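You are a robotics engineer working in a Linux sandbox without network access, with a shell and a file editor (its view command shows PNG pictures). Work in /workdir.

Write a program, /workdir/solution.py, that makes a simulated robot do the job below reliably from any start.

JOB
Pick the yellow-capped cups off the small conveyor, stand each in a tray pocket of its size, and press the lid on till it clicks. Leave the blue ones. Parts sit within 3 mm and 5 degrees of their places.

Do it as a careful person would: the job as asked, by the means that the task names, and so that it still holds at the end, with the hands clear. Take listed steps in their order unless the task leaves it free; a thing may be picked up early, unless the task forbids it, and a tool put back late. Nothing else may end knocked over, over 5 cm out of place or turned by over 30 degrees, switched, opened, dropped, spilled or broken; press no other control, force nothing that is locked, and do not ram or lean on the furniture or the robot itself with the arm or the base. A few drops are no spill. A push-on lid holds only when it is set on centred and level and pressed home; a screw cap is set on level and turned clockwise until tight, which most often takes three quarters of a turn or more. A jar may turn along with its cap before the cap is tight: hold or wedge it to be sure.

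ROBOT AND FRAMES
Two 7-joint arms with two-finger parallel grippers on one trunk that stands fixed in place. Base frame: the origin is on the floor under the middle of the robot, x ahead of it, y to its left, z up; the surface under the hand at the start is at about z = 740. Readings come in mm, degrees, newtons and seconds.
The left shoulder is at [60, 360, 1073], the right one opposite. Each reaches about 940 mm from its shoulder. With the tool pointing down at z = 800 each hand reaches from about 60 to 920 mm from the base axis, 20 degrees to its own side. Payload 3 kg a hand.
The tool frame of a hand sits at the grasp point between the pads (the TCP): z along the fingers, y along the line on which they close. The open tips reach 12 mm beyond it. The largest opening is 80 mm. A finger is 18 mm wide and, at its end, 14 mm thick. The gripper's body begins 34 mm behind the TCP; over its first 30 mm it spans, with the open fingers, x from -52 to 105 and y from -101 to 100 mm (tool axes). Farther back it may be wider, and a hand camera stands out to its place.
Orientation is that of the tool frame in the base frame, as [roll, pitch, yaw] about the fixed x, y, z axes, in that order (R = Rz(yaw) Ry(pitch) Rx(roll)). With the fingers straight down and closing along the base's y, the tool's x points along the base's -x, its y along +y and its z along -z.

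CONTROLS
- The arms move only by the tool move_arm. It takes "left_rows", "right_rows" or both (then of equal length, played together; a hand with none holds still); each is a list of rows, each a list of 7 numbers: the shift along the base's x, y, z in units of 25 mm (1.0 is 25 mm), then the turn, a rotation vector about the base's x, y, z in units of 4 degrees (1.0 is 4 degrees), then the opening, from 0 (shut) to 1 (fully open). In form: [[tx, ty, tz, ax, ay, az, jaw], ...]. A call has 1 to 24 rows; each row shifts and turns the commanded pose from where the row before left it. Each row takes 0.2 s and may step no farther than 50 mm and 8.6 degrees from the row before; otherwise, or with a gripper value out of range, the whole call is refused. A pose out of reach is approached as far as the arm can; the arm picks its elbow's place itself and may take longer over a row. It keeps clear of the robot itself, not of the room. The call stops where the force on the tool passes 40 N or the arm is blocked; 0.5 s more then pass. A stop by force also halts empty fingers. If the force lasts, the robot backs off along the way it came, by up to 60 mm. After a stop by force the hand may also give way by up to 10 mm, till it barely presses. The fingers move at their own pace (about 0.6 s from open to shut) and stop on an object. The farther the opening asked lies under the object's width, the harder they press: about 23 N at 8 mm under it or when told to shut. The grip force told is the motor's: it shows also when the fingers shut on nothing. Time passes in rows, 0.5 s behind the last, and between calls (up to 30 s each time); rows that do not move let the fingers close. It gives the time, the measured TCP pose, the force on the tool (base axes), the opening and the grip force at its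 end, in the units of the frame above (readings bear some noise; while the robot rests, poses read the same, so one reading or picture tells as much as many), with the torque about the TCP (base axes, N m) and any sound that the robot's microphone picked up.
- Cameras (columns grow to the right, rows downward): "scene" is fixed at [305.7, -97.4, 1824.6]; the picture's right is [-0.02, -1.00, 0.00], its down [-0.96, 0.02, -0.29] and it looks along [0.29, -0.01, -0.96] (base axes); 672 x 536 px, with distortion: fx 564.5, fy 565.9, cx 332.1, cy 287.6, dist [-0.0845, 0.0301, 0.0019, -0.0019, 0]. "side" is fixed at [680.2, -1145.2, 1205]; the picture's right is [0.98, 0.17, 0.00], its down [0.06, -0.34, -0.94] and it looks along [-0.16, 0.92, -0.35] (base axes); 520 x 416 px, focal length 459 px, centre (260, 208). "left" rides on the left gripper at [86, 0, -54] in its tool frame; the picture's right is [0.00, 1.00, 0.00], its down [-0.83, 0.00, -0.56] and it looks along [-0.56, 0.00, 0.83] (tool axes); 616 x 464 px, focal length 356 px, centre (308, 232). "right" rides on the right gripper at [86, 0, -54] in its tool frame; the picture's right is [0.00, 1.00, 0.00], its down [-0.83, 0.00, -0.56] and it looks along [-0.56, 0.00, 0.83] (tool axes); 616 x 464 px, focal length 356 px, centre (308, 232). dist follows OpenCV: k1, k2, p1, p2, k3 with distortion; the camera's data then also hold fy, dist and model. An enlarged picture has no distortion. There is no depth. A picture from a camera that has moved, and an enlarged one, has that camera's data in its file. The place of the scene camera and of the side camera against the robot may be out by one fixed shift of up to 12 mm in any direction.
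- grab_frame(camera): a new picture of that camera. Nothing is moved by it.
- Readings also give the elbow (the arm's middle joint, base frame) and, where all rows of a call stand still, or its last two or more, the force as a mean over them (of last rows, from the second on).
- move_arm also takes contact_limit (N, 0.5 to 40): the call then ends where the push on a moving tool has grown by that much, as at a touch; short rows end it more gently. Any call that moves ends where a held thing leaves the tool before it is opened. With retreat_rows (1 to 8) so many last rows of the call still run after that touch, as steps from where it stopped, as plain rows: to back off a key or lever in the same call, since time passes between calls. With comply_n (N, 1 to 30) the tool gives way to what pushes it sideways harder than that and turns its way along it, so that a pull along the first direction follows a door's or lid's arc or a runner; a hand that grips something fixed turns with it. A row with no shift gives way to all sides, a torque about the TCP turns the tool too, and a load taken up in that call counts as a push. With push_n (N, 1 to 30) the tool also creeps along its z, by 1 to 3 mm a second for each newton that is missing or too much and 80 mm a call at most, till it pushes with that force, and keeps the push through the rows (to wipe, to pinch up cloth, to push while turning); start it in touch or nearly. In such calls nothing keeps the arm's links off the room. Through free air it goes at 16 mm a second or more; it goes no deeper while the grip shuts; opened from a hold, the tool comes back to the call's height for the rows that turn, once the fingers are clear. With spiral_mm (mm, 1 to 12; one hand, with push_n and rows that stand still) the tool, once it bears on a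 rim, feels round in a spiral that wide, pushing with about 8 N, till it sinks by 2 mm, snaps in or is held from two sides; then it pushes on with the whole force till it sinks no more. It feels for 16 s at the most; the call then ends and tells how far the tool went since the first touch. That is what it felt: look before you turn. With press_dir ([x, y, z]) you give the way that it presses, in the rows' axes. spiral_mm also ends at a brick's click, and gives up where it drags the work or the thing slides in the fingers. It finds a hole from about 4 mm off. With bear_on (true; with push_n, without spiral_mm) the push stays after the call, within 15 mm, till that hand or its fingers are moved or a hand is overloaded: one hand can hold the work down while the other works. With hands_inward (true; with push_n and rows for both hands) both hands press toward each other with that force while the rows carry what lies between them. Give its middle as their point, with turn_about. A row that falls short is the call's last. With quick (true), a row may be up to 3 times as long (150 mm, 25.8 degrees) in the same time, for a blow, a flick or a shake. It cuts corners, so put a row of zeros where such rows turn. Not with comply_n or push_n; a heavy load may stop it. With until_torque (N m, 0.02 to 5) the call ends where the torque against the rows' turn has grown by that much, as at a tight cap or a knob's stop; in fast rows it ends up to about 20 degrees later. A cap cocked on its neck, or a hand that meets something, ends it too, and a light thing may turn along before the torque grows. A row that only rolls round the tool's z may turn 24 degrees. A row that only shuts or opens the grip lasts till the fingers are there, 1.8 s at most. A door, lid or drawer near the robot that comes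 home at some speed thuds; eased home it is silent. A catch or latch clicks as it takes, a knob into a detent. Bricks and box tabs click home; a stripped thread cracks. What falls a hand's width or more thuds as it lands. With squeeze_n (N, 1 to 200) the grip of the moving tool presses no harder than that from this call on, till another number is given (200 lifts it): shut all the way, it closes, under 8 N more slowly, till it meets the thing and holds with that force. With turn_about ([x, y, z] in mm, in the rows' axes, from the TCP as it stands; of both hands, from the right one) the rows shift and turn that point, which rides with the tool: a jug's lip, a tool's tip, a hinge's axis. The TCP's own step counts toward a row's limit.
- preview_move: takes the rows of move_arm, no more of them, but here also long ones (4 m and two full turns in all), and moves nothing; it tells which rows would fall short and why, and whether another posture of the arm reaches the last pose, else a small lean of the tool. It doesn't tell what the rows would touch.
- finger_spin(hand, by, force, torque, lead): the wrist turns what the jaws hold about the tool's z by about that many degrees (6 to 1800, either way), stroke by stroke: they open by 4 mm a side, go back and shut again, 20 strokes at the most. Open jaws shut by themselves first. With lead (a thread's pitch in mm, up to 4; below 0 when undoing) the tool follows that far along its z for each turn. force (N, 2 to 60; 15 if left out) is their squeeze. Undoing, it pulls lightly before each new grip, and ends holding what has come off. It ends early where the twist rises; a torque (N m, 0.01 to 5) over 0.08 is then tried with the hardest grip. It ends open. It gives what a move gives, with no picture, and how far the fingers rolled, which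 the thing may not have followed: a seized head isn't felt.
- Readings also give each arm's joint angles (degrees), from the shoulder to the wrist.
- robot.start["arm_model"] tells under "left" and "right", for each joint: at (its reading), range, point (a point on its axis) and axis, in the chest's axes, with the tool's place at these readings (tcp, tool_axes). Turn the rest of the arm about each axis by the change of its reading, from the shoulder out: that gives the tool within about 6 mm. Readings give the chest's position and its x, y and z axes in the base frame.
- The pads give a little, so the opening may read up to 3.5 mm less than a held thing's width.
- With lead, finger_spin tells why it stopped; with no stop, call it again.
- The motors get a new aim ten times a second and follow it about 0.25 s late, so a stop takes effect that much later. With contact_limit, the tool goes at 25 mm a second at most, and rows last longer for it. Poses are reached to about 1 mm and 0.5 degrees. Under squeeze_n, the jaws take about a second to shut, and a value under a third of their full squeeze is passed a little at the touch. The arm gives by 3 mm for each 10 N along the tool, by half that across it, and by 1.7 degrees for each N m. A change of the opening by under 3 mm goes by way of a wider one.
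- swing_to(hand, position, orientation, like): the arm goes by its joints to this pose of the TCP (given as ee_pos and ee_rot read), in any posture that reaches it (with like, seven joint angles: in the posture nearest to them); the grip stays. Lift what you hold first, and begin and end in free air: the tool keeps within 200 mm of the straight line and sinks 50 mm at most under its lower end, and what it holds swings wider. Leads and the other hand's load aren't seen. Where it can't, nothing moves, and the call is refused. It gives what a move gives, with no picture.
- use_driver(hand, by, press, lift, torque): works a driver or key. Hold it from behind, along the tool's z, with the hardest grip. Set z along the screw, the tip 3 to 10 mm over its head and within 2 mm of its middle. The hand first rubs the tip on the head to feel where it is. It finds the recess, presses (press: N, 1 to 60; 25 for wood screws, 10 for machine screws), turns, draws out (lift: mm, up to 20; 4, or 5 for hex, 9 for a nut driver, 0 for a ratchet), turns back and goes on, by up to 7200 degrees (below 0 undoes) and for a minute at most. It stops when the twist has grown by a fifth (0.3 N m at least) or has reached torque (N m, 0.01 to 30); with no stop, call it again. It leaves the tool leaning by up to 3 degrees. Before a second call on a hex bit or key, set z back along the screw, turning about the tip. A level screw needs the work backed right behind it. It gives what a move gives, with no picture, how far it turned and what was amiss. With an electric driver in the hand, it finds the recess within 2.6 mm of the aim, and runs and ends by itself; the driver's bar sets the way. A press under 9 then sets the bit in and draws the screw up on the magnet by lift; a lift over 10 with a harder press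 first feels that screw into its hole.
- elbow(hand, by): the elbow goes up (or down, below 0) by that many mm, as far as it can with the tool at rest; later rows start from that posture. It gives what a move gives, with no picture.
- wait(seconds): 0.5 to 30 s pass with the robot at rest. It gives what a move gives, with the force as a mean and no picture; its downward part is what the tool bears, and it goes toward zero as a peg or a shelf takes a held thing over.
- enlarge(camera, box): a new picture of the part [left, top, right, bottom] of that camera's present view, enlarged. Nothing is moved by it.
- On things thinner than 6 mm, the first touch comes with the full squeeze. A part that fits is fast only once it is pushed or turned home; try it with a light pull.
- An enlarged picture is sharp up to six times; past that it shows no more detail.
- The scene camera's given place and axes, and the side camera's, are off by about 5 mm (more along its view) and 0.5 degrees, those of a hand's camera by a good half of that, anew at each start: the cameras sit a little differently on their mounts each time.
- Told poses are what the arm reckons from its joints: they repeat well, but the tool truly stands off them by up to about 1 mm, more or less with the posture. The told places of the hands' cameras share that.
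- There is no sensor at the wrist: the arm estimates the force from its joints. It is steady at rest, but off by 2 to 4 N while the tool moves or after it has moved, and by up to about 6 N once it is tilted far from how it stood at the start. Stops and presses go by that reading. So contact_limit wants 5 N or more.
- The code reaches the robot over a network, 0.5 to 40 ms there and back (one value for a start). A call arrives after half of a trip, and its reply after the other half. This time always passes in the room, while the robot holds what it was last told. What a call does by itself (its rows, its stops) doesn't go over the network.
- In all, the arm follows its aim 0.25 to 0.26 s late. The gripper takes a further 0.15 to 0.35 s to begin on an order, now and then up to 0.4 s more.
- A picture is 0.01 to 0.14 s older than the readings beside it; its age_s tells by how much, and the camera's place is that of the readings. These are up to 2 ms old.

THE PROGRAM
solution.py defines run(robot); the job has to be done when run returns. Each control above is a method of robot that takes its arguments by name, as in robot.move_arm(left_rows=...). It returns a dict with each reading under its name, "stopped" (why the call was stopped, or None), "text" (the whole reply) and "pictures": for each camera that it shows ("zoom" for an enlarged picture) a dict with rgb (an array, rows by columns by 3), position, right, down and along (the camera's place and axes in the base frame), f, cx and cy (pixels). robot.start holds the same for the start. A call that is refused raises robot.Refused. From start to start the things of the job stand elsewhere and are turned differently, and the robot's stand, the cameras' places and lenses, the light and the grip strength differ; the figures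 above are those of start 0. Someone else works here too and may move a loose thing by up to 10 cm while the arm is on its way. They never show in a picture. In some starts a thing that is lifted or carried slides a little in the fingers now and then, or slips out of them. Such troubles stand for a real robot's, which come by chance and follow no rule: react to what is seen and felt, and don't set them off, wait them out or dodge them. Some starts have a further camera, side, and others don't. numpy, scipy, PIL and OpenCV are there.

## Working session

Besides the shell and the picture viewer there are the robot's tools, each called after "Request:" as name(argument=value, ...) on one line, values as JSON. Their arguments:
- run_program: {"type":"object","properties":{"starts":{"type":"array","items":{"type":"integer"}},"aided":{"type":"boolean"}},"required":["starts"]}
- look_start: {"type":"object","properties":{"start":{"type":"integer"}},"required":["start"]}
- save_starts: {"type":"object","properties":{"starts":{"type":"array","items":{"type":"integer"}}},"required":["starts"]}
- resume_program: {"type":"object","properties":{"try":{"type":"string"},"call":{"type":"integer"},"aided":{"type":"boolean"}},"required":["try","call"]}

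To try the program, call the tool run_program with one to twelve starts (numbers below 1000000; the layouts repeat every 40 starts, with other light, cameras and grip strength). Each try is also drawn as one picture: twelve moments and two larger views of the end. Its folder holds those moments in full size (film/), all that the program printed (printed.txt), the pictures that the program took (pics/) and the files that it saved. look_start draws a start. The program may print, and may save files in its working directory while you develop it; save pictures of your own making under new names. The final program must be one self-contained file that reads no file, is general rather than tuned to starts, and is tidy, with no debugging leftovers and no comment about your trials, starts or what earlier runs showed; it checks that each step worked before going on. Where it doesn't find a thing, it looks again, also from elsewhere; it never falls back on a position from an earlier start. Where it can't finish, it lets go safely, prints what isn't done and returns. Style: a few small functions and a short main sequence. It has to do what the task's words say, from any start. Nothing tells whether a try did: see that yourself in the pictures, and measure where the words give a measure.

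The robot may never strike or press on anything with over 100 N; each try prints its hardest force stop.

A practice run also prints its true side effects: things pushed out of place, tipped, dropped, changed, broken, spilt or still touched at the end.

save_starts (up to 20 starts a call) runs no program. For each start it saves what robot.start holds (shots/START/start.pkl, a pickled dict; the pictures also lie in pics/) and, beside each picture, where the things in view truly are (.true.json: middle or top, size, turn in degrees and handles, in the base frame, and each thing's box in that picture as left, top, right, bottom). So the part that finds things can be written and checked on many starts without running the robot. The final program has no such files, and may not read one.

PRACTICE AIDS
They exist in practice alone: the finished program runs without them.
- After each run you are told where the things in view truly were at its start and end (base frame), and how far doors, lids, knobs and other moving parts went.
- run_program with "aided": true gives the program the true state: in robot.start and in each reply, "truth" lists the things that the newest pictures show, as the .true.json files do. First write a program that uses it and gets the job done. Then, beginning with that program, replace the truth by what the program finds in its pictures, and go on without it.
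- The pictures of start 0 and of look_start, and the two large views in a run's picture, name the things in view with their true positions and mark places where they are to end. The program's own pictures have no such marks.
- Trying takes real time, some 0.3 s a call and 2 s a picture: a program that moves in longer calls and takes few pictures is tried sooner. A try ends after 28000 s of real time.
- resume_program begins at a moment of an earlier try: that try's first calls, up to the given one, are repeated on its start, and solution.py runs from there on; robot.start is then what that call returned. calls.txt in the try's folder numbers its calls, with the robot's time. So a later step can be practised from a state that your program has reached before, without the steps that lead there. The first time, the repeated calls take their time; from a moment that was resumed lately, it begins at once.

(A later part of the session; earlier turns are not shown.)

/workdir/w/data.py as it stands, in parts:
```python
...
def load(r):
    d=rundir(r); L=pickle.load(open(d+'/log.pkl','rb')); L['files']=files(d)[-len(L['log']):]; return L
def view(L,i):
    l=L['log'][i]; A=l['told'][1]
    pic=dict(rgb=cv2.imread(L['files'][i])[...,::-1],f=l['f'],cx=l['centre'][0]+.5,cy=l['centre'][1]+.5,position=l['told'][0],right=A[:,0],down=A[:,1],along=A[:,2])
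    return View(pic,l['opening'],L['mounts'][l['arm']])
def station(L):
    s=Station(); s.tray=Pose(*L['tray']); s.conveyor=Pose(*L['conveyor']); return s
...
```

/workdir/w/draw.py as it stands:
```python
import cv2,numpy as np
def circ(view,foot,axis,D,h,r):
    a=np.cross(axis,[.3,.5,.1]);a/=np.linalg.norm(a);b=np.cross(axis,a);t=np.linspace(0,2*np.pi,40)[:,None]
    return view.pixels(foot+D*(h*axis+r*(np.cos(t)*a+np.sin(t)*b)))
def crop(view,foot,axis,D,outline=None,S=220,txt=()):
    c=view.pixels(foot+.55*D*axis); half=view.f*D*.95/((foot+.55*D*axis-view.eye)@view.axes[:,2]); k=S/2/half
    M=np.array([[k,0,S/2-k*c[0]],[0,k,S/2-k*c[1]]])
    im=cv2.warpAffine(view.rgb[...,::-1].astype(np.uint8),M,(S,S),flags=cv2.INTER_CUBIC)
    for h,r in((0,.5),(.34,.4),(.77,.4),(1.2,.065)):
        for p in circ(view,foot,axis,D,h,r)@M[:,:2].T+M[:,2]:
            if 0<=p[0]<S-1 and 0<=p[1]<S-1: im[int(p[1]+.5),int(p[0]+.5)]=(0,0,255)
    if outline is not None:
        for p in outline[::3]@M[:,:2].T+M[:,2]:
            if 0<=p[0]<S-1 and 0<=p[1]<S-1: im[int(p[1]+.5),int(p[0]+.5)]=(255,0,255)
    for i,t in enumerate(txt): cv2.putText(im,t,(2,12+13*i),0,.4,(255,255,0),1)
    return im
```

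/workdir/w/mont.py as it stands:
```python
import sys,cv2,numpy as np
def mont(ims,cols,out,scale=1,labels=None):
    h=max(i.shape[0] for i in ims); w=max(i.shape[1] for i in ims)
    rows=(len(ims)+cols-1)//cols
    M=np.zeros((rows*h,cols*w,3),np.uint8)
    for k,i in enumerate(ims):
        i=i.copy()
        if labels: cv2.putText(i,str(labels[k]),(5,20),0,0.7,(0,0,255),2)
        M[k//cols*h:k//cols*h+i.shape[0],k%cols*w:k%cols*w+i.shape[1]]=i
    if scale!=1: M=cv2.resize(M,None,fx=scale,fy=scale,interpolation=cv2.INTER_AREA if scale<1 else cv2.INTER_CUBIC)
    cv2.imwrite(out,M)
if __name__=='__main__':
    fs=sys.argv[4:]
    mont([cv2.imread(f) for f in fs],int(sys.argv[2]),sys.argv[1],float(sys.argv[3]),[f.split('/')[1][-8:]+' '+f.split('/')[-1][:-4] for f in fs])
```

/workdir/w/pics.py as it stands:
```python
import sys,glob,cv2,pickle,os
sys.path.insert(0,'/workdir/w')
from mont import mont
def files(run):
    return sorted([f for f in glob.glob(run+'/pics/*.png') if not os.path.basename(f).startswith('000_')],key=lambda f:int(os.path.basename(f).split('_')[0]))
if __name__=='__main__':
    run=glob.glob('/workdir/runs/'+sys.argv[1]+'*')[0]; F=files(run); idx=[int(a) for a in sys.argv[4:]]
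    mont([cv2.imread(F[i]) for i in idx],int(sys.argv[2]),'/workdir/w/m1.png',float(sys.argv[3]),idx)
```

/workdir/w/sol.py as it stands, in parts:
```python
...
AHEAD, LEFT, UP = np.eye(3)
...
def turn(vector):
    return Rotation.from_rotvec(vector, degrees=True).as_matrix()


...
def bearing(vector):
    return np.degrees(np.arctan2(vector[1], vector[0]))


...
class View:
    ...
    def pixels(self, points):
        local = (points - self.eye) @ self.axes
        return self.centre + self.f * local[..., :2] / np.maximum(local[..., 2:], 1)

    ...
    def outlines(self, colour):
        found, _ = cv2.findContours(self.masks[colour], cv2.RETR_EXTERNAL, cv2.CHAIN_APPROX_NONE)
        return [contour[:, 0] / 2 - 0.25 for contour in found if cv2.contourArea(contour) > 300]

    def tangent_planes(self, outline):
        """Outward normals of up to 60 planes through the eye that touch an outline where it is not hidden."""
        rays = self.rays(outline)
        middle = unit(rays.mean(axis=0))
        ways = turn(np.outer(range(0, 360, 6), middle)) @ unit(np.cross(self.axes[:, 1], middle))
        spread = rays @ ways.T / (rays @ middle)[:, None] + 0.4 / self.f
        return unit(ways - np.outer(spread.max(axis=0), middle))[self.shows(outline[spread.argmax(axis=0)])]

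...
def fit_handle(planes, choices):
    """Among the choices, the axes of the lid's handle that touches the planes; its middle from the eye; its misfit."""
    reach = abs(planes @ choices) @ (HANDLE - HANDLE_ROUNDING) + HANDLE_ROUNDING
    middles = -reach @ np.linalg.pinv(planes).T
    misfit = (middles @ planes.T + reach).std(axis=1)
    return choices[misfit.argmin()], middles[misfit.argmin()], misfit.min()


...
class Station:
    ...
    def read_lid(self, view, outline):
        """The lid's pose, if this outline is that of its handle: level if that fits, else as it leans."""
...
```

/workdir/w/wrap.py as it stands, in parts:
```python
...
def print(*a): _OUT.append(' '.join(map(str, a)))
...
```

Request:
run_program(starts=[19,6,7,8], aided=true)

```text
start 19: the program ran to its end; ended at 593 s after 395 calls; force stops 0; side effects: none; picture: runs/012_start19/film.png
truly, at the start (base frame, mm): large yellow-capped cup middle [768.0, 174.0, 828.0], turned -112.0 degrees; large yellow-capped cup middle [729.0, -290.0, 828.0], turned -53.0 degrees; medium yellow-capped cup middle [724.0, 91.0, 823.0], turned -18.0 degrees; medium yellow-capped cup middle [786.0, 99.0, 825.0], turned -53.0 degrees; medium yellow-capped cup middle [759.0, -225.0, 823.0], turned 58.0 degrees; medium yellow-capped cup middle [834.0, -541.0, 823.0], turned -10.0 degrees; small yellow-capped cup middle [713.0, -88.0, 819.0], turned -163.0 degrees; small yellow-capped cup middle [761.0, -632.0, 752.0], turned -121.0 degrees; clear lid middle [473.0, 170.0, 783.0], turned 112.0 degrees; medium blue-capped cup middle [749.0, 30.0, 823.0], turned -90.0 degrees; black pocket tray middle [565.0, -170.0, 749.0], turned -90.0 degrees; small blue-capped cup middle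 [747.0, -165.0, 819.0], turned -70.0 degrees; large blue-capped cup middle [757.0, -360.0, 828.0], turned -50.0 degrees
truly, at the end (base frame, mm): large yellow-capped cup middle [768.0, 174.0, 828.0], turned -112.0 degrees; large yellow-capped cup middle [600.0, -81.0, 776.0], turned -51.0 degrees; medium yellow-capped cup middle [541.0, -143.0, 771.0], turned -18.0 degrees; medium yellow-capped cup middle [540.0, -200.0, 771.0], turned -79.0 degrees; medium yellow-capped cup middle [601.0, -200.0, 771.0], turned 58.0 degrees; medium yellow-capped cup middle [601.0, -143.0, 771.0], turned 20.0 degrees; small yellow-capped cup middle [541.0, -256.0, 767.0], turned 166.0 degrees; small yellow-capped cup middle [601.0, -257.0, 767.0], turned 159.0 degrees; clear lid middle [473.0, 170.0, 783.0], turned 112.0 degrees; scrap tray middle [570.0, -860.0, 757.0], turned -90.0 degrees
Looking again: there is no room to grip a cup.
Looking again: there is no room to grip a cup.
Looking again: there is no room to grip a cup.
Looking again: there is no room to grip a cup.
Looking again: there is no room to grip a cup.
Looking again: there is no room to grip a cup.
Looking again: there is no room to grip a cup.
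Not done: there is no room to grip a cup. 1 pockets are empty and the lid is not on.
END t 592.7 calls 395 pics 104

start 6: the program ran to its end; ended at 437 s after 258 calls; force stops 1, the hardest at 40 N; side effects: none; picture: runs/012_start6/film.png
truly, at the start (base frame, mm): large yellow-capped cup middle [734.0, 163.0, 828.0], turned -13.0 degrees; large yellow-capped cup middle [747.0, -279.0, 828.0], turned -56.0 degrees; medium yellow-capped cup middle [758.0, 83.0, 823.0], turned -3.0 degrees; medium yellow-capped cup middle [789.0, -101.0, 826.0], turned -142.0 degrees; medium yellow-capped cup middle [783.0, -215.0, 825.0], turned 179.0 degrees; medium yellow-capped cup middle [750.0, -426.0, 823.0], turned 90.0 degrees; small yellow-capped cup middle [722.0, -67.0, 819.0], turned 152.0 degrees; small yellow-capped cup middle [774.0, -492.0, 819.0], turned -151.0 degrees; clear lid middle [541.0, 165.0, 783.0], turned 77.0 degrees; black pocket tray middle [565.0, -170.0, 749.0], turned -90.0 degrees; small blue-capped cup middle [747.0, -165.0, 819.0], turned -70.0 degrees; large blue-capped cup middle [757.0, -360.0, 828.0], turned -50.0 degrees; medium blue-capped cup middle [749.0, 30.0, 823.0], turned -90.0 degrees
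truly, at the end (base frame, mm): large yellow-capped cup middle [540.0, -84.0, 776.0], turned -9.0 degrees; large yellow-capped cup middle [598.0, -83.0, 776.0], turned -56.0 degrees; medium yellow-capped cup middle [540.0, -203.0, 771.0], turned 2.0 degrees; medium yellow-capped cup middle [598.0, -203.0, 771.0], turned -137.0 degrees; medium yellow-capped cup middle [599.0, -146.0, 771.0], turned 156.0 degrees; medium yellow-capped cup middle [539.0, -145.0, 771.0], turned 108.0 degrees; small yellow-capped cup middle [540.0, -260.0, 767.0], turned 120.0 degrees; small yellow-capped cup middle [598.0, -260.0, 767.0], turned -120.0 degrees; clear lid middle [565.0, -171.0, 789.0], turned 90.0 degrees; scrap tray middle [570.0, -860.0, 757.0], turned -90.0 degrees
Looking again: what the hand held has slipped out.
Done: the cups are packed and the lid has clicked.
END t 437.2 calls 258 pics 60

start 7: the program ran to its end; ended at 378 s after 242 calls; force stops 0; side effects: none; picture: runs/012_start7/film.png
truly, at the start (base frame, mm): large yellow-capped cup middle [767.0, 210.0, 828.0], turned 93.0 degrees; large yellow-capped cup middle [729.0, -240.0, 828.0], turned -53.0 degrees; medium yellow-capped cup middle [757.0, 145.0, 823.0], turned -46.0 degrees; medium yellow-capped cup middle [760.0, 15.0, 823.0], turned 21.0 degrees; medium yellow-capped cup middle [763.0, -175.0, 823.0], turned 63.0 degrees; medium yellow-capped cup middle [766.0, -56.0, 823.0], turned -73.0 degrees; small yellow-capped cup middle [707.0, -48.0, 820.0], turned -158.0 degrees; small yellow-capped cup middle [719.0, -484.0, 819.0], turned -14.0 degrees; clear lid middle [475.0, 202.0, 783.0], turned -40.0 degrees; medium blue-capped cup middle [749.0, 80.0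, 823.0], turned -90.0 degrees; black pocket tray middle [565.0, -120.0, 749.0], turned -90.0 degrees; large blue-capped cup middle [757.0, -310.0, 828.0], turned -50.0 degrees; small blue-capped cup middle [747.0, -115.0, 819.0], turned -70.0 degrees
truly, at the end (base frame, mm): large yellow-capped cup middle [600.0, -34.0, 776.0], turned 58.0 degrees; large yellow-capped cup middle [541.0, -34.0, 776.0], turned -54.0 degrees; medium yellow-capped cup middle [540.0, -154.0, 771.0], turned -45.0 degrees; medium yellow-capped cup middle [599.0, -153.0, 771.0], turned 21.0 degrees; medium yellow-capped cup middle [601.0, -96.0, 771.0], turned 32.0 degrees; medium yellow-capped cup middle [540.0, -97.0, 771.0], turned -29.0 degrees; small yellow-capped cup middle [601.0, -209.0, 767.0], turned 167.0 degrees; small yellow-capped cup middle [540.0, -211.0, 767.0], turned 32.0 degrees; clear lid middle [566.0, -122.0, 789.0], turned -90.0 degrees; scrap tray middle [570.0, -810.0, 757.0], turned -90.0 degrees
Done: the cups are packed and the lid has clicked.
END t 377.9 calls 242 pics 58

start 8: the program ran to its end; ended at 398 s after 258 calls; force stops 0; side effects: none; picture: runs/012_start8/film.png
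truly, at the start (base frame, mm): large yellow-capped cup middle [721.0, 176.0, 828.0], turned -99.0 degrees; large yellow-capped cup middle [729.0, -290.0, 828.0], turned -53.0 degrees; medium yellow-capped cup middle [754.0, 104.0, 823.0], turned -12.0 degrees; medium yellow-capped cup middle [740.0, -107.0, 823.0], turned 13.0 degrees; medium yellow-capped cup middle [759.0, -225.0, 823.0], turned 58.0 degrees; medium yellow-capped cup middle [732.0, -482.0, 823.0], turned -74.0 degrees; small yellow-capped cup middle [699.0, -214.0, 821.0], turned 55.0 degrees; small yellow-capped cup middle [790.0, -509.0, 821.0], turned -17.0 degrees; clear lid middle [538.0, 163.0, 783.0], turned -113.0 degrees; medium blue-capped cup middle [749.0, 30.0, 823.0], turned -90.0 degrees; black pocket tray middle [565.0, -170.0, 749.0], turned -90.0 degrees; small blue-capped cup middle [747.0, -165.0, 819.0], turned -70.0 degrees; large blue-capped cup middle [757.0, -360.0, 828.0], turned -50.0 degrees
truly, at the end (base frame, mm): large yellow-capped cup middle [601.0, -83.0, 776.0], turned -35.0 degrees; large yellow-capped cup middle [542.0, -83.0, 776.0], turned -53.0 degrees; medium yellow-capped cup middle [540.0, -203.0, 771.0], turned -12.0 degrees; medium yellow-capped cup middle [601.0, -202.0, 771.0], turned 13.0 degrees; medium yellow-capped cup middle [600.0, -143.0, 771.0], turned 28.0 degrees; medium yellow-capped cup middle [541.0, -145.0, 771.0], turned -30.0 degrees; small yellow-capped cup middle [542.0, -258.0, 767.0], turned 101.0 degrees; small yellow-capped cup middle [601.0, -258.0, 767.0], turned -43.0 degrees; clear lid middle [566.0, -170.0, 789.0], turned -90.0 degrees; scrap tray middle [570.0, -860.0, 757.0], turned -90.0 degrees
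EVENT moved clear lid [538.0, 163.0, 783.0] [565.0, 218.0, 783.0] tilt 0 t 344.2
Looking again: the grip missed.
Done: the cups are packed and the lid has clicked.
END t 398.2 calls 258 pics 61
```

```bash
cd /workdir; grep -n -B14 -A14 "Looking again" runs/012_start6/log.txt | cut -c1-240 | head -60; grep -n "passed 40\|40 N" runs/012_start6/log.txt | cut -c1-240; echo; grep -n "PLAN_GRASP\|Looking\|PREVIEW" runs/012_start19/log.txt | cut -c1-330 | head -40
```

```text
256-  #226 t384 r 4 {'push_n': 8, 'spiral_mm': 5, 'press_dir': [0, 0, -1]} [596.8, -260.2, 771.3] [-179.6, 1.4, -149.9] F [1.8, 0.2, 1.8] op 20.7 stopped in row 4 (right hand): it sank and bears again, or is held from two sides; the com 
257-  #227 t385 r 1  [596.7, -260.2, 771.2] [-179.6, 1.4, -149.9] F [0.2, 0.0, 1.1] op 32.0  
258-  #228 t387 r 4  [596.0, -260.9, 899.7] [-179.6, 1.5, -149.9] F [-1.0, -0.9, -1.6] op 32.0  
259-  #229 t388 r 4  [522.2, -170.7, 912.1] [-179.8, 0.0, -179.8] F [-0.5, -0.7, -0.6] op 79.6  
260-  #230 PIC 53 inspect_tray
261-FIT_TRAY [ 564.9 -171.8  740. ] 0.05  (0.0s)
262-   seen b28(745,-165,818)/5 | loose 0 missing 0 lid [541.8 166.1 740. ] 77.0
263-  #231 t392 r 10  [537.3, 145.8, 917.0] [179.9, -0.2, -102.9] F [-0.5, -1.8, -0.7] op 79.6  
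264-  #232 PIC 54 pick_lid
265-   seen  | loose 0 missing 0 lid [542.8 169.3 737.2] 76.2
266-  #233 t393 r 1  [541.9, 166.3, 900.3] [-180.0, 2.0, -103.9] F [-0.2, -1.4, -0.1] op 39.8  
267-  #234 t397 r 3 {'contact_limit': 8} [542.8, 167.0, 816.6] [-180.0, 2.0, -103.9] F [0.0, -2.2, 2.9] op 39.8  
268-  #235 t398 r 1  [542.7, 167.0, 817.1] [-180.0, 1.9, -103.8] F [0.9, -0.9, 1.8] op 18.0 stopped in row 1 (right hand): the force on the tool passed its limit at 40 N (the reading 
269-  #236 t399 r 1  [541.5, 167.3, 845.6] [-179.8, 2.3, -103.8] F [0.9, -0.9, 0.0] op 7.8 stopped in row 1 (right hand): the held thing left the tool; the commanded pose is now the 
270:Looking again: what the hand held has slipped out.
271-  #237 t400 r 5  [541.6, 167.2, 845.6] [-179.8, 2.3, -103.8] F [0.6, -0.9, 0.1] op 0.0  
272-  #238 t401 r 2  [542.0, 167.1, 900.6] [-179.8, 2.3, -103.8] F [-0.4, -1.9, -0.8] op 0.0  
273-  #239 t404 r 10  [460.8, 167.1, 964.4] [-179.9, 0.4, -179.8] F [0.2, -1.4, -0.5] op 79.9  
274-  #240 PIC 55 recover
275-   seen  | loose 0 missing 0 lid [540.8 164.5 740. ] 77.0
276-  #241 t406 r 9  [520.1, -172.4, 911.2] [179.8, -0.3, -179.7] F [0.6, 0.2, 0.3] op 79.9  
277-  #242 PIC 56 inspect_tray
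278-FIT_TRAY [ 564.8 -172.2  740. ] 0.13  (0.0s)
279-   seen b28(747,-165,818)/4 | loose 0 missing 0 lid [540.8 164.5 740. ] 77.0
280-  #243 t410 r 10  [536.3, 144.7, 918.5] [-179.8, 0.0, -103.1] F [-1.2, -1.8, -0.2] op 79.9  
281-  #244 PIC 57 pick_lid
282-   seen  | loose 0 missing 0 lid [542.  163.6 740. ] 76.0
283-  #245 t411 r 1  [541.7, 163.0, 899.9] [-179.8, 0.1, -103.9] F [0.2, 0.2, -0.9] op 39.8  
284-  #246 t415 r 3 {'contact_limit': 8} [542.1, 164.7, 818.0] [179.8, 0.0, -103.8] F [-1.1, -2.2, 0.8] op 39.8  
268:  #235 t398 r 1  [542.7, 167.0, 817.1] [-180.0, 1.9, -103.8] F [0.9, -0.9, 1.8] op 18.0 stopped in row 1 (right hand): the force on the tool passed its limit at 40 N (the reading 

86:PLAN_GRASP y28(761,-633,752)/102 right yaw -65 lean -105 [true small ye d=[-0.5  0.5 -0.4] tilt 97 yaw -121.0] (0.6s)
90:PLAN_GRASP y28(764,-632,752)/97 right yaw -60 lean -105 [true small ye d=[ 2.2  0.9 -0.1] tilt 97 yaw -121.0] (0.6s)
106:PLAN_GRASP y28(486,-411,752)/97 right yaw 124 lean 40 [true small ye d=[ 0.6 -0.5 -0. ] tilt 97 yaw -116.0] (0.7s)
110:PLAN_GRASP y28(487,-410,752)/97 right yaw 124 lean 45 [true small ye d=[ 1.  -0.1 -0. ] tilt 97 yaw -116.0] (0.8s)
126:PLAN_GRASP y44(728,-290,827) right yaw -10 lean 0 [true large ye d=[-0.6  0.4  1.6] tilt 0 yaw -53.0] (0.5s)
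130:PLAN_GRASP y44(730,-289,826) right yaw -10 lean 0 [true large ye d=[1.  0.5 0.5] tilt 0 yaw -53.0] (0.6s)
149:PLAN_GRASP y44(411,-166,765) right yaw 0 lean 0 [true large ye d=[1.1 0.2 0.9] tilt 0 yaw -51.0] (1.1s)
153:PLAN_GRASP y44(411,-166,764) right yaw 0 lean 0 [true large ye d=[0.7 0.4 0.4] tilt 0 yaw -51.0] (1.1s)
174:PLAN_GRASP y44(764,169,833)/9 left yaw -123 lean 10 [true large ye d=[-4.1 -4.3  7.5] tilt 0 yaw -112.0] (0.7s)
178:Looking again: there is no room to grip a cup.
187:Looking again: there is no room to grip a cup.
196:PLAN_GRASP y36(724,93,822) left yaw 0 lean 0 [true medium y d=[0.2 2.3 0.8] tilt 0 yaw -18.0] (1.4s)
200:PLAN_GRASP y36(724,93,822) left yaw 0 lean 0 [true medium y d=[-0.2  1.8  0.5] tilt 0 yaw -18.0] (1.8s)
217:PLAN_GRASP y36(787,101,824)/7 left yaw -20 lean 0 [true medium y d=[0.8 1.7 0.6] tilt 7 yaw -53.0] (1.0s)
221:PLAN_GRASP y36(787,99,824)/7 left yaw -21 lean 0 [true medium y d=[1.2 0.4 0.3] tilt 7 yaw -53.0] (1.0s)
243:PLAN_GRASP y36(753,-224,826) right yaw 0 lean 0 [true medium y d=[-6.4  1.1  4.6] tilt 0 yaw 58.0] (1.1s)
247:PLAN_GRASP y36(760,-225,822) right yaw 0 lean 0 [true medium y d=[1.4 0.4 0.8] tilt 0 yaw 58.0] (0.8s)
266:PLAN_GRASP y36(408,-167,760) right yaw 0 lean 0 [true medium y d=[1.  0.4 1.1] tilt 0 yaw 58.0] (1.3s)
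270:PLAN_GRASP y36(408,-166,760) right yaw 0 lean 0 [true medium y d=[0.9 0.6 0.5] tilt 0 yaw 58.0] (1.2s)
287:PLAN_GRASP y36(830,-539,826)/7 right yaw 2 lean 15 [true medium y d=[-3.7  1.7  4.7] tilt 0 yaw -10.0] (0.5s)
291:PLAN_GRASP y36(835,-541,824) right yaw -0 lean 5 [true medium y d=[1.3 0.2 2.3] tilt 0 yaw -10.0] (0.5s)
307:PLAN_GRASP y28(407,-292,756) right yaw 0 lean 0 [true small ye d=[0.1 0.4 0.1] tilt 0 yaw 129.0] (1.0s)
311:PLAN_GRASP y28(408,-291,756) right yaw 0 lean 0 [true small ye d=[0.6 0.6 0. ] tilt 0 yaw 129.0] (1.1s)
327:PLAN_GRASP y28(710,-88,819) right yaw 0 lean 0 [true small ye d=[-2.7 -0.   1.5] tilt 0 yaw -163.0] (1.1s)
331:PLAN_GRASP y28(714,-87,818) right yaw 0 lean 0 [true small ye d=[ 1.4  0.7 -0.1] tilt 0 yaw -163.0] (1.0s)
348:Looking again: there is no room to grip a cup.
357:Looking again: there is no room to grip a cup.
366:Looking again: there is no room to grip a cup.
375:Looking again: there is no room to grip a cup.
384:Looking again: there is no room to grip a cup.
393:Looking again: there is no room to grip a cup.
402:Looking again: there is no room to grip a cup.
411:Looking again: there is no room to grip a cup.
420:Looking again: there is no room to grip a cup.
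429:Looking again: there is no room to grip a cup.
438:Looking again: there is no room to grip a cup.
447:Looking again: there is no room to grip a cup.
456:Looking again: there is no room to grip a cup.
465:Looking again: there is no room to grip a cup.
474:Looking again: there is no room to grip a cup.
```

```bash
cd /workdir; sed -n 233,237p runs/012_start6/calls.txt | cut -c1-600; sed -n 126,195p runs/012_start19/log.txt | cut -c1-220; sed -n 247,262p runs/012_start19/log.txt | cut -c1-220;  sed -n 340,357p runs/012_start19/log.txt | cut -c1-220; sed -n 245,256p runs/012_start6/log.txt | cut -c1-220
```

```text
233 393.0 s move_arm
234 396.9 s move_arm
235 397.9 s move_arm
236 398.9 s move_arm
237 400.5 s move_arm
PLAN_GRASP y44(728,-290,827) right yaw -10 lean 0 [true large ye d=[-0.6  0.4  1.6] tilt 0 yaw -53.0] (0.5s)
  #106 t199 r 6  [728.3, -289.7, 900.1] [179.8, 0.3, 169.7] F [-0.5, 0.9, 0.8] op 80.2  
  #107 PIC 34 look_closely
   seen y36(760,-225,822) y44(730,-289,826) | loose 8 missing 8 lid [474.5 170.3 740. ] 111.5
PLAN_GRASP y44(730,-289,826) right yaw -10 lean 0 [true large ye d=[1.  0.5 0.5] tilt 0 yaw -53.0] (0.6s)
  #110 t201 r 1  [730.3, -290.1, 900.2] [-179.9, 0.2, 170.2] F [0.0, 0.0, 0.9] op 46.0  
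  #111 t204 r 3 {'contact_limit': 8} [730.1, -289.1, 829.1] [-179.9, 0.1, 169.7] F [0.4, -1.0, 2.4] op 46.0  
  #112 t206 r 1  [729.6, -289.5, 829.2] [-179.9, 0.1, 169.7] F [-0.2, -0.9, 1.6] op 34.2  
  #113 t207 r 1  [729.3, -289.3, 859.1] [179.8, -0.3, 170.3] F [0.8, 0.5, 0.4] op 23.9  
EVENT slide large yellow-capped cup [ 1.  -6.6  1.2] tilt 2 t 209.5
  #115 t210 r 11  [602.5, -82.5, 842.3] [-179.9, -0.1, 164.9] F [-1.6, 1.2, 0.7] op 10.3  
  #116 t211 r 2 {'contact_limit': 8} [601.1, -81.7, 816.4] [179.8, 0.2, 164.9] F [0.2, -0.3, 1.5] op 10.3 stopped in row 2 (right hand): the force on the tool changed by as much as was asked; the  
  #118 t214 r 9  [407.9, -169.1, 899.7] [-179.7, -0.1, 164.9] F [1.0, 0.5, 0.9] op 10.3  
  #119 t219 r 4 {'contact_limit': 8} [407.7, -169.9, 799.0] [-179.7, 0.0, 165.0] F [0.6, 0.3, 3.9] op 10.3 stopped in row 4 (right hand): the force on the tool changed by as much as was asked; the  
  #120 t220 r 1  [406.8, -169.6, 799.2] [-180.0, 0.3, 164.9] F [0.7, 0.7, 2.5] op 21.3  
  #121 t221 r 3  [406.6, -169.7, 900.3] [-179.9, 0.1, 165.0] F [-0.5, 0.6, 1.8] op 21.3  
  #122 t223 r 3  [324.8, -169.0, 964.5] [-180.0, 0.1, 179.7] F [1.6, -0.8, 1.1] op 79.8  
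  #123 PIC 35 put_down
   seen y28(407,-291,756)/4 y44(411,-166,765) | loose 8 missing 8 lid [474.5 170.3 740. ] 111.5
  #124 t225 r 6  [524.3, -169.6, 912.4] [-179.9, -0.4, -179.8] F [-0.7, 0.0, 1.5] op 79.8  
  #125 PIC 36 inspect_tray
FIT_TRAY [ 567.  -169.4  740. ] -0.35  (0.0s)
   seen b28(747,-165,818) | loose 8 missing 8 lid [474.5 170.3 740. ] 111.5
PLAN_GRASP y44(411,-166,765) right yaw 0 lean 0 [true large ye d=[1.1 0.2 0.9] tilt 0 yaw -51.0] (1.1s)
  #128 t227 r 3  [411.2, -166.3, 899.0] [179.6, 0.3, 179.6] F [1.2, 1.8, 2.2] op 79.8  
  #129 PIC 37 look_closely
   seen y28(407,-291,756) y44(411,-166,764) | loose 8 missing 8 lid [474.5 170.3 740. ] 111.5
PLAN_GRASP y44(411,-166,764) right yaw 0 lean 0 [true large ye d=[0.7 0.4 0.4] tilt 0 yaw -51.0] (1.1s)
  #132 t230 r 1  [410.1, -165.4, 900.4] [-179.7, -0.2, 180.0] F [0.1, 0.9, 1.3] op 46.0  
  #133 t236 r 4 {'contact_limit': 8} [410.9, -165.4, 767.4] [-179.8, 0.1, 180.0] F [-0.8, 0.6, 1.5] op 46.0  
  #134 t238 r 1  [410.8, -165.3, 767.6] [-179.8, 0.2, 180.0] F [-0.9, 0.9, 1.6] op 33.8  
  #135 t238 r 1  [411.2, -165.2, 797.2] [179.7, -0.1, -180.0] F [-0.8, 1.3, -1.1] op 33.8  
  #137 t241 r 11  [600.8, -82.7, 842.4] [179.8, 0.0, -179.9] F [2.1, 0.6, 2.1] op 33.8  
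  #138 t243 r 2 {'contact_limit': 8} [601.2, -81.3, 800.7] [-179.7, 0.1, -179.9] F [-1.0, -0.1, 2.6] op 33.8  
  #139 PIC 38 seat_cup
MEASURE_HOLD 44 change [-0.8  0.  -0.2] lean 0.0->0.5 [true large ye d=[ 1.  -0.3 -0. ] tilt 0 yaw -51.0] (0.3s)
  #140 t246 r 2 {'contact_limit': 8} [600.9, -81.7, 777.5] [-179.9, 0.5, -179.9] F [-0.2, 0.4, 3.6] op 33.8 stopped in row 2 (right hand): the force on the tool changed by as much as was asked; the  
  #141 t247 r 1  [600.9, -81.8, 777.6] [179.7, 0.3, -179.9] F [-0.6, 0.5, 2.4] op 44.8  
  #142 t248 r 4  [600.4, -81.5, 900.2] [179.6, 0.4, -179.9] F [0.0, 0.1, 1.0] op 44.8  
  #143 t250 r 3  [524.2, -169.1, 910.8] [-179.9, 0.2, 179.6] F [-0.5, 0.4, 1.2] op 80.2  
  #144 PIC 39 inspect_tray
FIT_TRAY [ 566.8 -170.5  740. ] -0.39  (0.0s)
   seen b28(745,-166,818)/6 | loose 7 missing 7 lid [474.5 170.3 740. ] 111.5
  #145 t253 r 13  [329.9, -620.4, 1033.0] [179.9, -0.2, 180.0] F [0.0, 1.2, 0.6] op 80.2  
  #146 t259 l 21  [522.7, -169.7, 910.9] [179.7, -0.2, 179.3] F [-0.2, -1.5, 0.3] op 80.2  
  #147 PIC 40 inspect_tray
FIT_TRAY [ 567.  -168.2  740. ] -0.36  (0.0s)
   seen b28(746,-164,818)/4 | loose 7 missing 7 lid [474.5 170.3 740. ] 111.5
PLAN_GRASP y44(764,169,833)/9 left yaw -123 lean 10 [true large ye d=[-4.1 -4.3  7.5] tilt 0 yaw -112.0] (0.7s)
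  #150 t264 l 18  [762.9, 169.8, 899.0] [-177.0, 18.5, 57.6] F [1.0, 0.3, -1.5] op 80.2  
  #151 PIC 41 look_closely
   seen y28(399,-298,755) y36(725,92,822) y36(788,100,824)/7 y44(770,175,826) | loose 7 missing 7 lid [474.5 170.3 740. ] 111.5
Looking again: there is no room to grip a cup.
  #152 t267 l 5  [763.0, 169.7, 899.2] [-177.0, 18.4, 57.6] F [0.6, 0.5, -1.4] op 80.2  
  #153 t271 l 18  [680.4, 170.0, 965.8] [-179.8, 0.1, -179.5] F [1.0, -1.2, -0.5] op 80.2  
  #154 PIC 42 recover
   seen y36(788,101,823)/6 y44(768,176,826) y36(724,93,822) b36(750,32,822) | loose 7 missing 7 lid [474.5 170.3 740. ] 111.5
  #155 t274 l 10  [523.6, -168.3, 912.2] [180.0, 0.1, 179.2] F [-1.4, 0.0, 0.0] op 80.2  
  #156 PIC 43 inspect_tray
FIT_TRAY [ 566.8 -168.2  740. ] -0.36  (0.0s)
   seen b28(745,-164,818)/4 | loose 7 missing 7 lid [474.5 170.3 740. ] 111.5
Looking again: there is no room to grip a cup.
  #157 t276 l 5  [523.7, -168.3, 912.2] [-179.9, 0.1, 179.2] F [-1.0, 0.1, 0.2] op 80.2  
  #158 t278 l 3  [441.2, -167.9, 964.7] [179.9, -0.1, 179.7] F [0.3, 0.2, -0.8] op 80.2  
  #159 PIC 44 recover
   seen y36(753,-224,826) y28(710,-88,819) y28(408,-290,756) b28(745,-165,818)/6 | loose 7 missing 7 lid [474.5 170.3 740. ] 111.5
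  #160 t279 l 3  [523.2, -167.7, 911.7] [179.8, -0.2, 179.7] F [-1.7, 0.2, 0.7] op 80.2  
  #161 PIC 45 inspect_tray
FIT_TRAY [ 567.3 -168.   740. ] -0.34  (0.0s)
   seen b28(746,-164,818)/4 | loose 7 missing 7 lid [474.5 170.3 740. ] 111.5
PLAN_GRASP y36(760,-225,822) right yaw 0 lean 0 [true medium y d=[1.4 0.4 0.8] tilt 0 yaw 58.0] (0.8s)
  #211 t359 r 1  [760.2, -225.9, 900.0] [-179.9, 0.3, 179.8] F [-1.2, -1.1, 1.0] op 39.9  
  #212 t362 r 3 {'contact_limit': 8} [761.1, -224.5, 824.7] [-179.9, 0.3, 179.8] F [1.2, 1.1, 2.1] op 39.9  
  #213 t363 r 1  [761.1, -224.6, 824.5] [-179.9, 0.3, 179.8] F [1.2, 1.4, 2.2] op 27.4  
  #214 t364 r 1  [759.9, -223.8, 855.1] [179.9, -0.3, -179.7] F [0.0, 0.7, 0.6] op 18.2  
EVENT slide medium yellow-capped cup [ 1.1 -4.8 -0.3] tilt 3 t 366.3
  #216 t366 r 8  [603.8, -202.1, 836.8] [179.8, 0.1, 179.8] F [0.4, 0.8, 1.5] op 8.0  
  #217 t368 r 2 {'contact_limit': 8} [602.7, -201.1, 808.3] [179.9, 0.1, 179.8] F [-0.2, -1.0, 2.5] op 8.0 stopped in row 2 (right hand): the force on the tool changed by as much as was asked; the  
  #219 t371 r 8  [408.7, -167.2, 899.9] [-179.7, 0.0, -179.7] F [0.0, 1.3, 0.4] op 8.0  
  #220 t376 r 4 {'contact_limit': 8} [408.3, -166.8, 790.8] [-179.7, 0.1, -179.7] F [-0.1, -0.2, 0.9] op 8.0 stopped in row 4 (right hand): the force on the tool changed by as much as was asked; the  
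  #221 t377 r 1  [408.7, -166.8, 791.3] [179.8, -0.1, -179.7] F [-0.1, 0.5, -0.4] op 19.0  
  #222 t378 r 3  [408.6, -167.2, 899.7] [179.7, 0.0, -179.8] F [0.3, -0.5, 0.2] op 19.0  
  #223 t380 r 3  [326.9, -166.9, 965.3] [-179.7, -0.1, 179.9] F [-1.0, 1.1, 1.3] op 80.2  
  #224 PIC 54 put_down
   seen y28(407,-291,756)/5 y36(408,-167,760) | loose 5 missing 5 lid [474.5 170.3 740. ] 111.5
  #225 t382 r 6  [524.6, -168.2, 912.4] [-179.9, -0.1, 179.8] F [-0.2, -0.2, 1.2] op 80.2  
  #299 t478 r 2 {'contact_limit': 8} [542.2, -255.8, 778.5] [-180.0, 1.1, 149.9] F [0.9, -1.5, 3.4] op 21.3 stopped in row 2 (right hand): the force on the tool changed by as much as was asked; the  
  #300 t481 r 4 {'push_n': 8, 'spiral_mm': 5, 'press_dir': [0, 0, -1]} [542.1, -256.3, 771.4] [-179.6, 1.0, 150.0] F [0.8, -0.1, 2.2] op 21.3 stopped in row 4 (right hand): it sank and bears again, or is held from two si
  #301 t482 r 1  [542.1, -256.3, 771.4] [-179.7, 1.0, 150.0] F [0.6, -0.2, 1.9] op 32.3  
  #302 t484 r 4  [541.8, -256.4, 900.4] [-179.7, 1.1, 150.0] F [-0.5, 0.2, 0.2] op 32.3  
  #303 t485 r 4  [524.3, -168.7, 910.9] [-179.8, 0.3, -179.9] F [0.7, -0.7, 1.3] op 79.8  
  #304 PIC 67 inspect_tray
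FIT_TRAY [ 568.2 -168.8  740. ] -0.24  (0.0s)
   seen b28(746,-166,818)/5 | loose 1 missing 1 lid [474.5 170.3 740. ] 111.5
Looking again: there is no room to grip a cup.
  #305 t488 r 5  [524.1, -168.9, 910.9] [-179.9, 0.2, 179.9] F [0.9, -0.1, 1.8] op 79.8  
  #306 t489 r 3  [442.6, -167.5, 964.5] [179.9, 0.1, 179.8] F [0.6, -0.1, 0.3] op 79.8  
  #307 PIC 68 recover
   seen b28(743,-165,819)/7 | loose 1 missing 1 lid [474.5 170.3 740. ] 111.5
  #308 t491 r 3  [523.7, -168.8, 912.1] [-179.9, -0.5, 179.9] F [-0.9, 0.3, 1.5] op 79.8  
  #309 PIC 69 inspect_tray
FIT_TRAY [ 568.2 -168.   740. ] -0.16  (0.0s)
   seen b28(747,-165,819)/6 | loose 1 missing 1 lid [474.5 170.3 740. ] 111.5
Looking again: there is no room to grip a cup.
   seen y28(775,-491,817) | loose 1 missing 1 lid [541.8 166.1 740. ] 77.0
PLAN_GRASP y28(775,-491,817) right yaw 0 lean 0 [true small ye d=[ 0.5  0.5 -0.4] tilt 0 yaw -151.0] (0.4s)
  #217 t363 r 1  [774.2, -491.6, 899.7] [-179.8, -0.1, 179.8] F [0.1, -1.9, 0.7] op 33.7  
  #218 t366 r 3 {'contact_limit': 8} [774.6, -490.8, 823.1] [179.9, 0.2, 179.8] F [0.0, -1.8, 1.1] op 33.7  
  #219 t368 r 1  [774.7, -490.8, 823.1] [179.9, 0.2, 179.8] F [0.1, -1.9, 0.8] op 20.7  
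  #220 t369 r 1  [773.9, -492.4, 853.8] [-179.8, -0.2, -179.7] F [-0.1, -0.9, -1.2] op 20.7  
  #222 t372 r 12  [600.8, -259.4, 836.0] [179.8, 0.1, -150.0] F [-0.4, -1.3, 0.2] op 20.7  
  #223 t374 r 2 {'contact_limit': 8} [600.0, -259.6, 795.8] [179.8, 0.1, -150.0] F [0.3, -0.6, 1.6] op 20.7  
  #224 PIC 52 seat_cup
MEASURE_HOLD 28 change [ 0.6 -0.  -0.2] lean 0.0->0.5 [true small ye d=[0.5 0.1 0.3] tilt 0 yaw -120.0] (0.3s)
  #225 t376 r 2 {'contact_limit': 8} [601.0, -259.5, 777.3] [-179.8, 0.5, -150.0] F [-0.6, -1.0, 0.7] op 20.7 stopped in row 2 (right hand): the force on the tool changed by as much as was asked; the  
  #226 t384 r 4 {'push_n': 8, 'spiral_mm': 5, 'press_dir': [0, 0, -1]} [596.8, -260.2, 771.3] [-179.6, 1.4, -149.9] F [1.8, 0.2, 1.8] op 20.7 stopped in row 4 (right hand): it sank and bears again, or is held from two si
```

```bash
cd /workdir/w; export OMP_NUM_THREADS=1; cat > t4.py <<'EOF'
from data import *
ims=[]
for r in sys.argv[1:]:
    L=load(r); S=station(L)
    for i,l in enumerate(L['log']):
        if l['tag'] not in('pick_lid','close_tray'): continue
        v=view(L,i); T=[t for t in l['truth'] or [] if 'lid' in t['name']]
        if not T: continue
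        c=np.array(T[0]['centre'])+[0,0,32]
        o=min(v.outlines('blue'),key=lambda o:norm(o.mean(0)-v.pixels(c)))
        planes=v.tangent_planes(o)
        axes, sight, misfit = fit_handle(planes, turn(np.outer(np.arange(0, 180, 0.25), UP)))
        lid=S.read_lid(v,o)
        print(r,i,l['tag'],'misfit %.2f'%misfit,'d',v.eye+sight-c,'yaw %.1f'%bearing(axes[:,0]),T[0]['yaw'],lid and (lid.position-c+[0,0,75],np.degrees(lid.axes[:2,2])))
        im=np.uint8(v.rgb[...,::-1]).copy(); im=cv2.resize(im,None,fx=2,fy=2); cv2.polylines(im,[np.int32(o*2+.5)],True,(0,0,255)); p=np.int32(v.pixels(c)*2); ims.append(im[p[1]-150:p[1]+150,p[0]-150:p[0]+150])
mont(ims,4,'/workdir/w/m1.png',1,list(range(len(ims))))
EOF
python3 t4.py 12.6 12.7 12.8
```

```text
12.6 54 pick_lid misfit 0.37 d [ 1.02  0.99 -1.66] yaw 76.2 77.0 (array([ 1.78,  4.26, -2.85]), array([-0.48, -1.94]))
12.6 57 pick_lid misfit 0.36 d [ 1.15  0.06 -1.04] yaw 76.0 77.0 (array([ 1.04, -0.42,  0.  ]), array([0., 0.]))
12.6 59 close_tray misfit 0.07 d [ 0.45  0.16 -0.47] yaw 90.0 90.0 (array([ 0.45,  0.16, -0.17]), array([0., 0.]))
12.7 55 pick_lid misfit 0.06 d [-0.1  -0.03  0.71] yaw 140.0 -40.0 (array([ 0.44, -0.47,  0.  ]), array([0., 0.]))
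12.7 57 close_tray misfit 0.05 d [-0.8   0.35  0.18] yaw 89.8 -90.0 (array([-0.8 ,  0.35,  0.48]), array([0., 0.]))
12.8 54 pick_lid misfit 0.19 d [-0.8  -0.24 -0.39] yaw 67.2 -113.0 (array([-0.82, -0.3 ,  0.  ]), array([0., 0.]))
12.8 58 pick_lid misfit 0.08 d [ 1.13 -0.17  0.15] yaw 65.0 -115.0 (array([ 1.01, -0.45,  0.  ]), array([0., 0.]))
12.8 60 close_tray misfit 0.06 d [ 1.16 -0.19  0.04] yaw 89.8 -90.0 (array([ 1.16, -0.19,  0.34]), array([0., 0.]))
```

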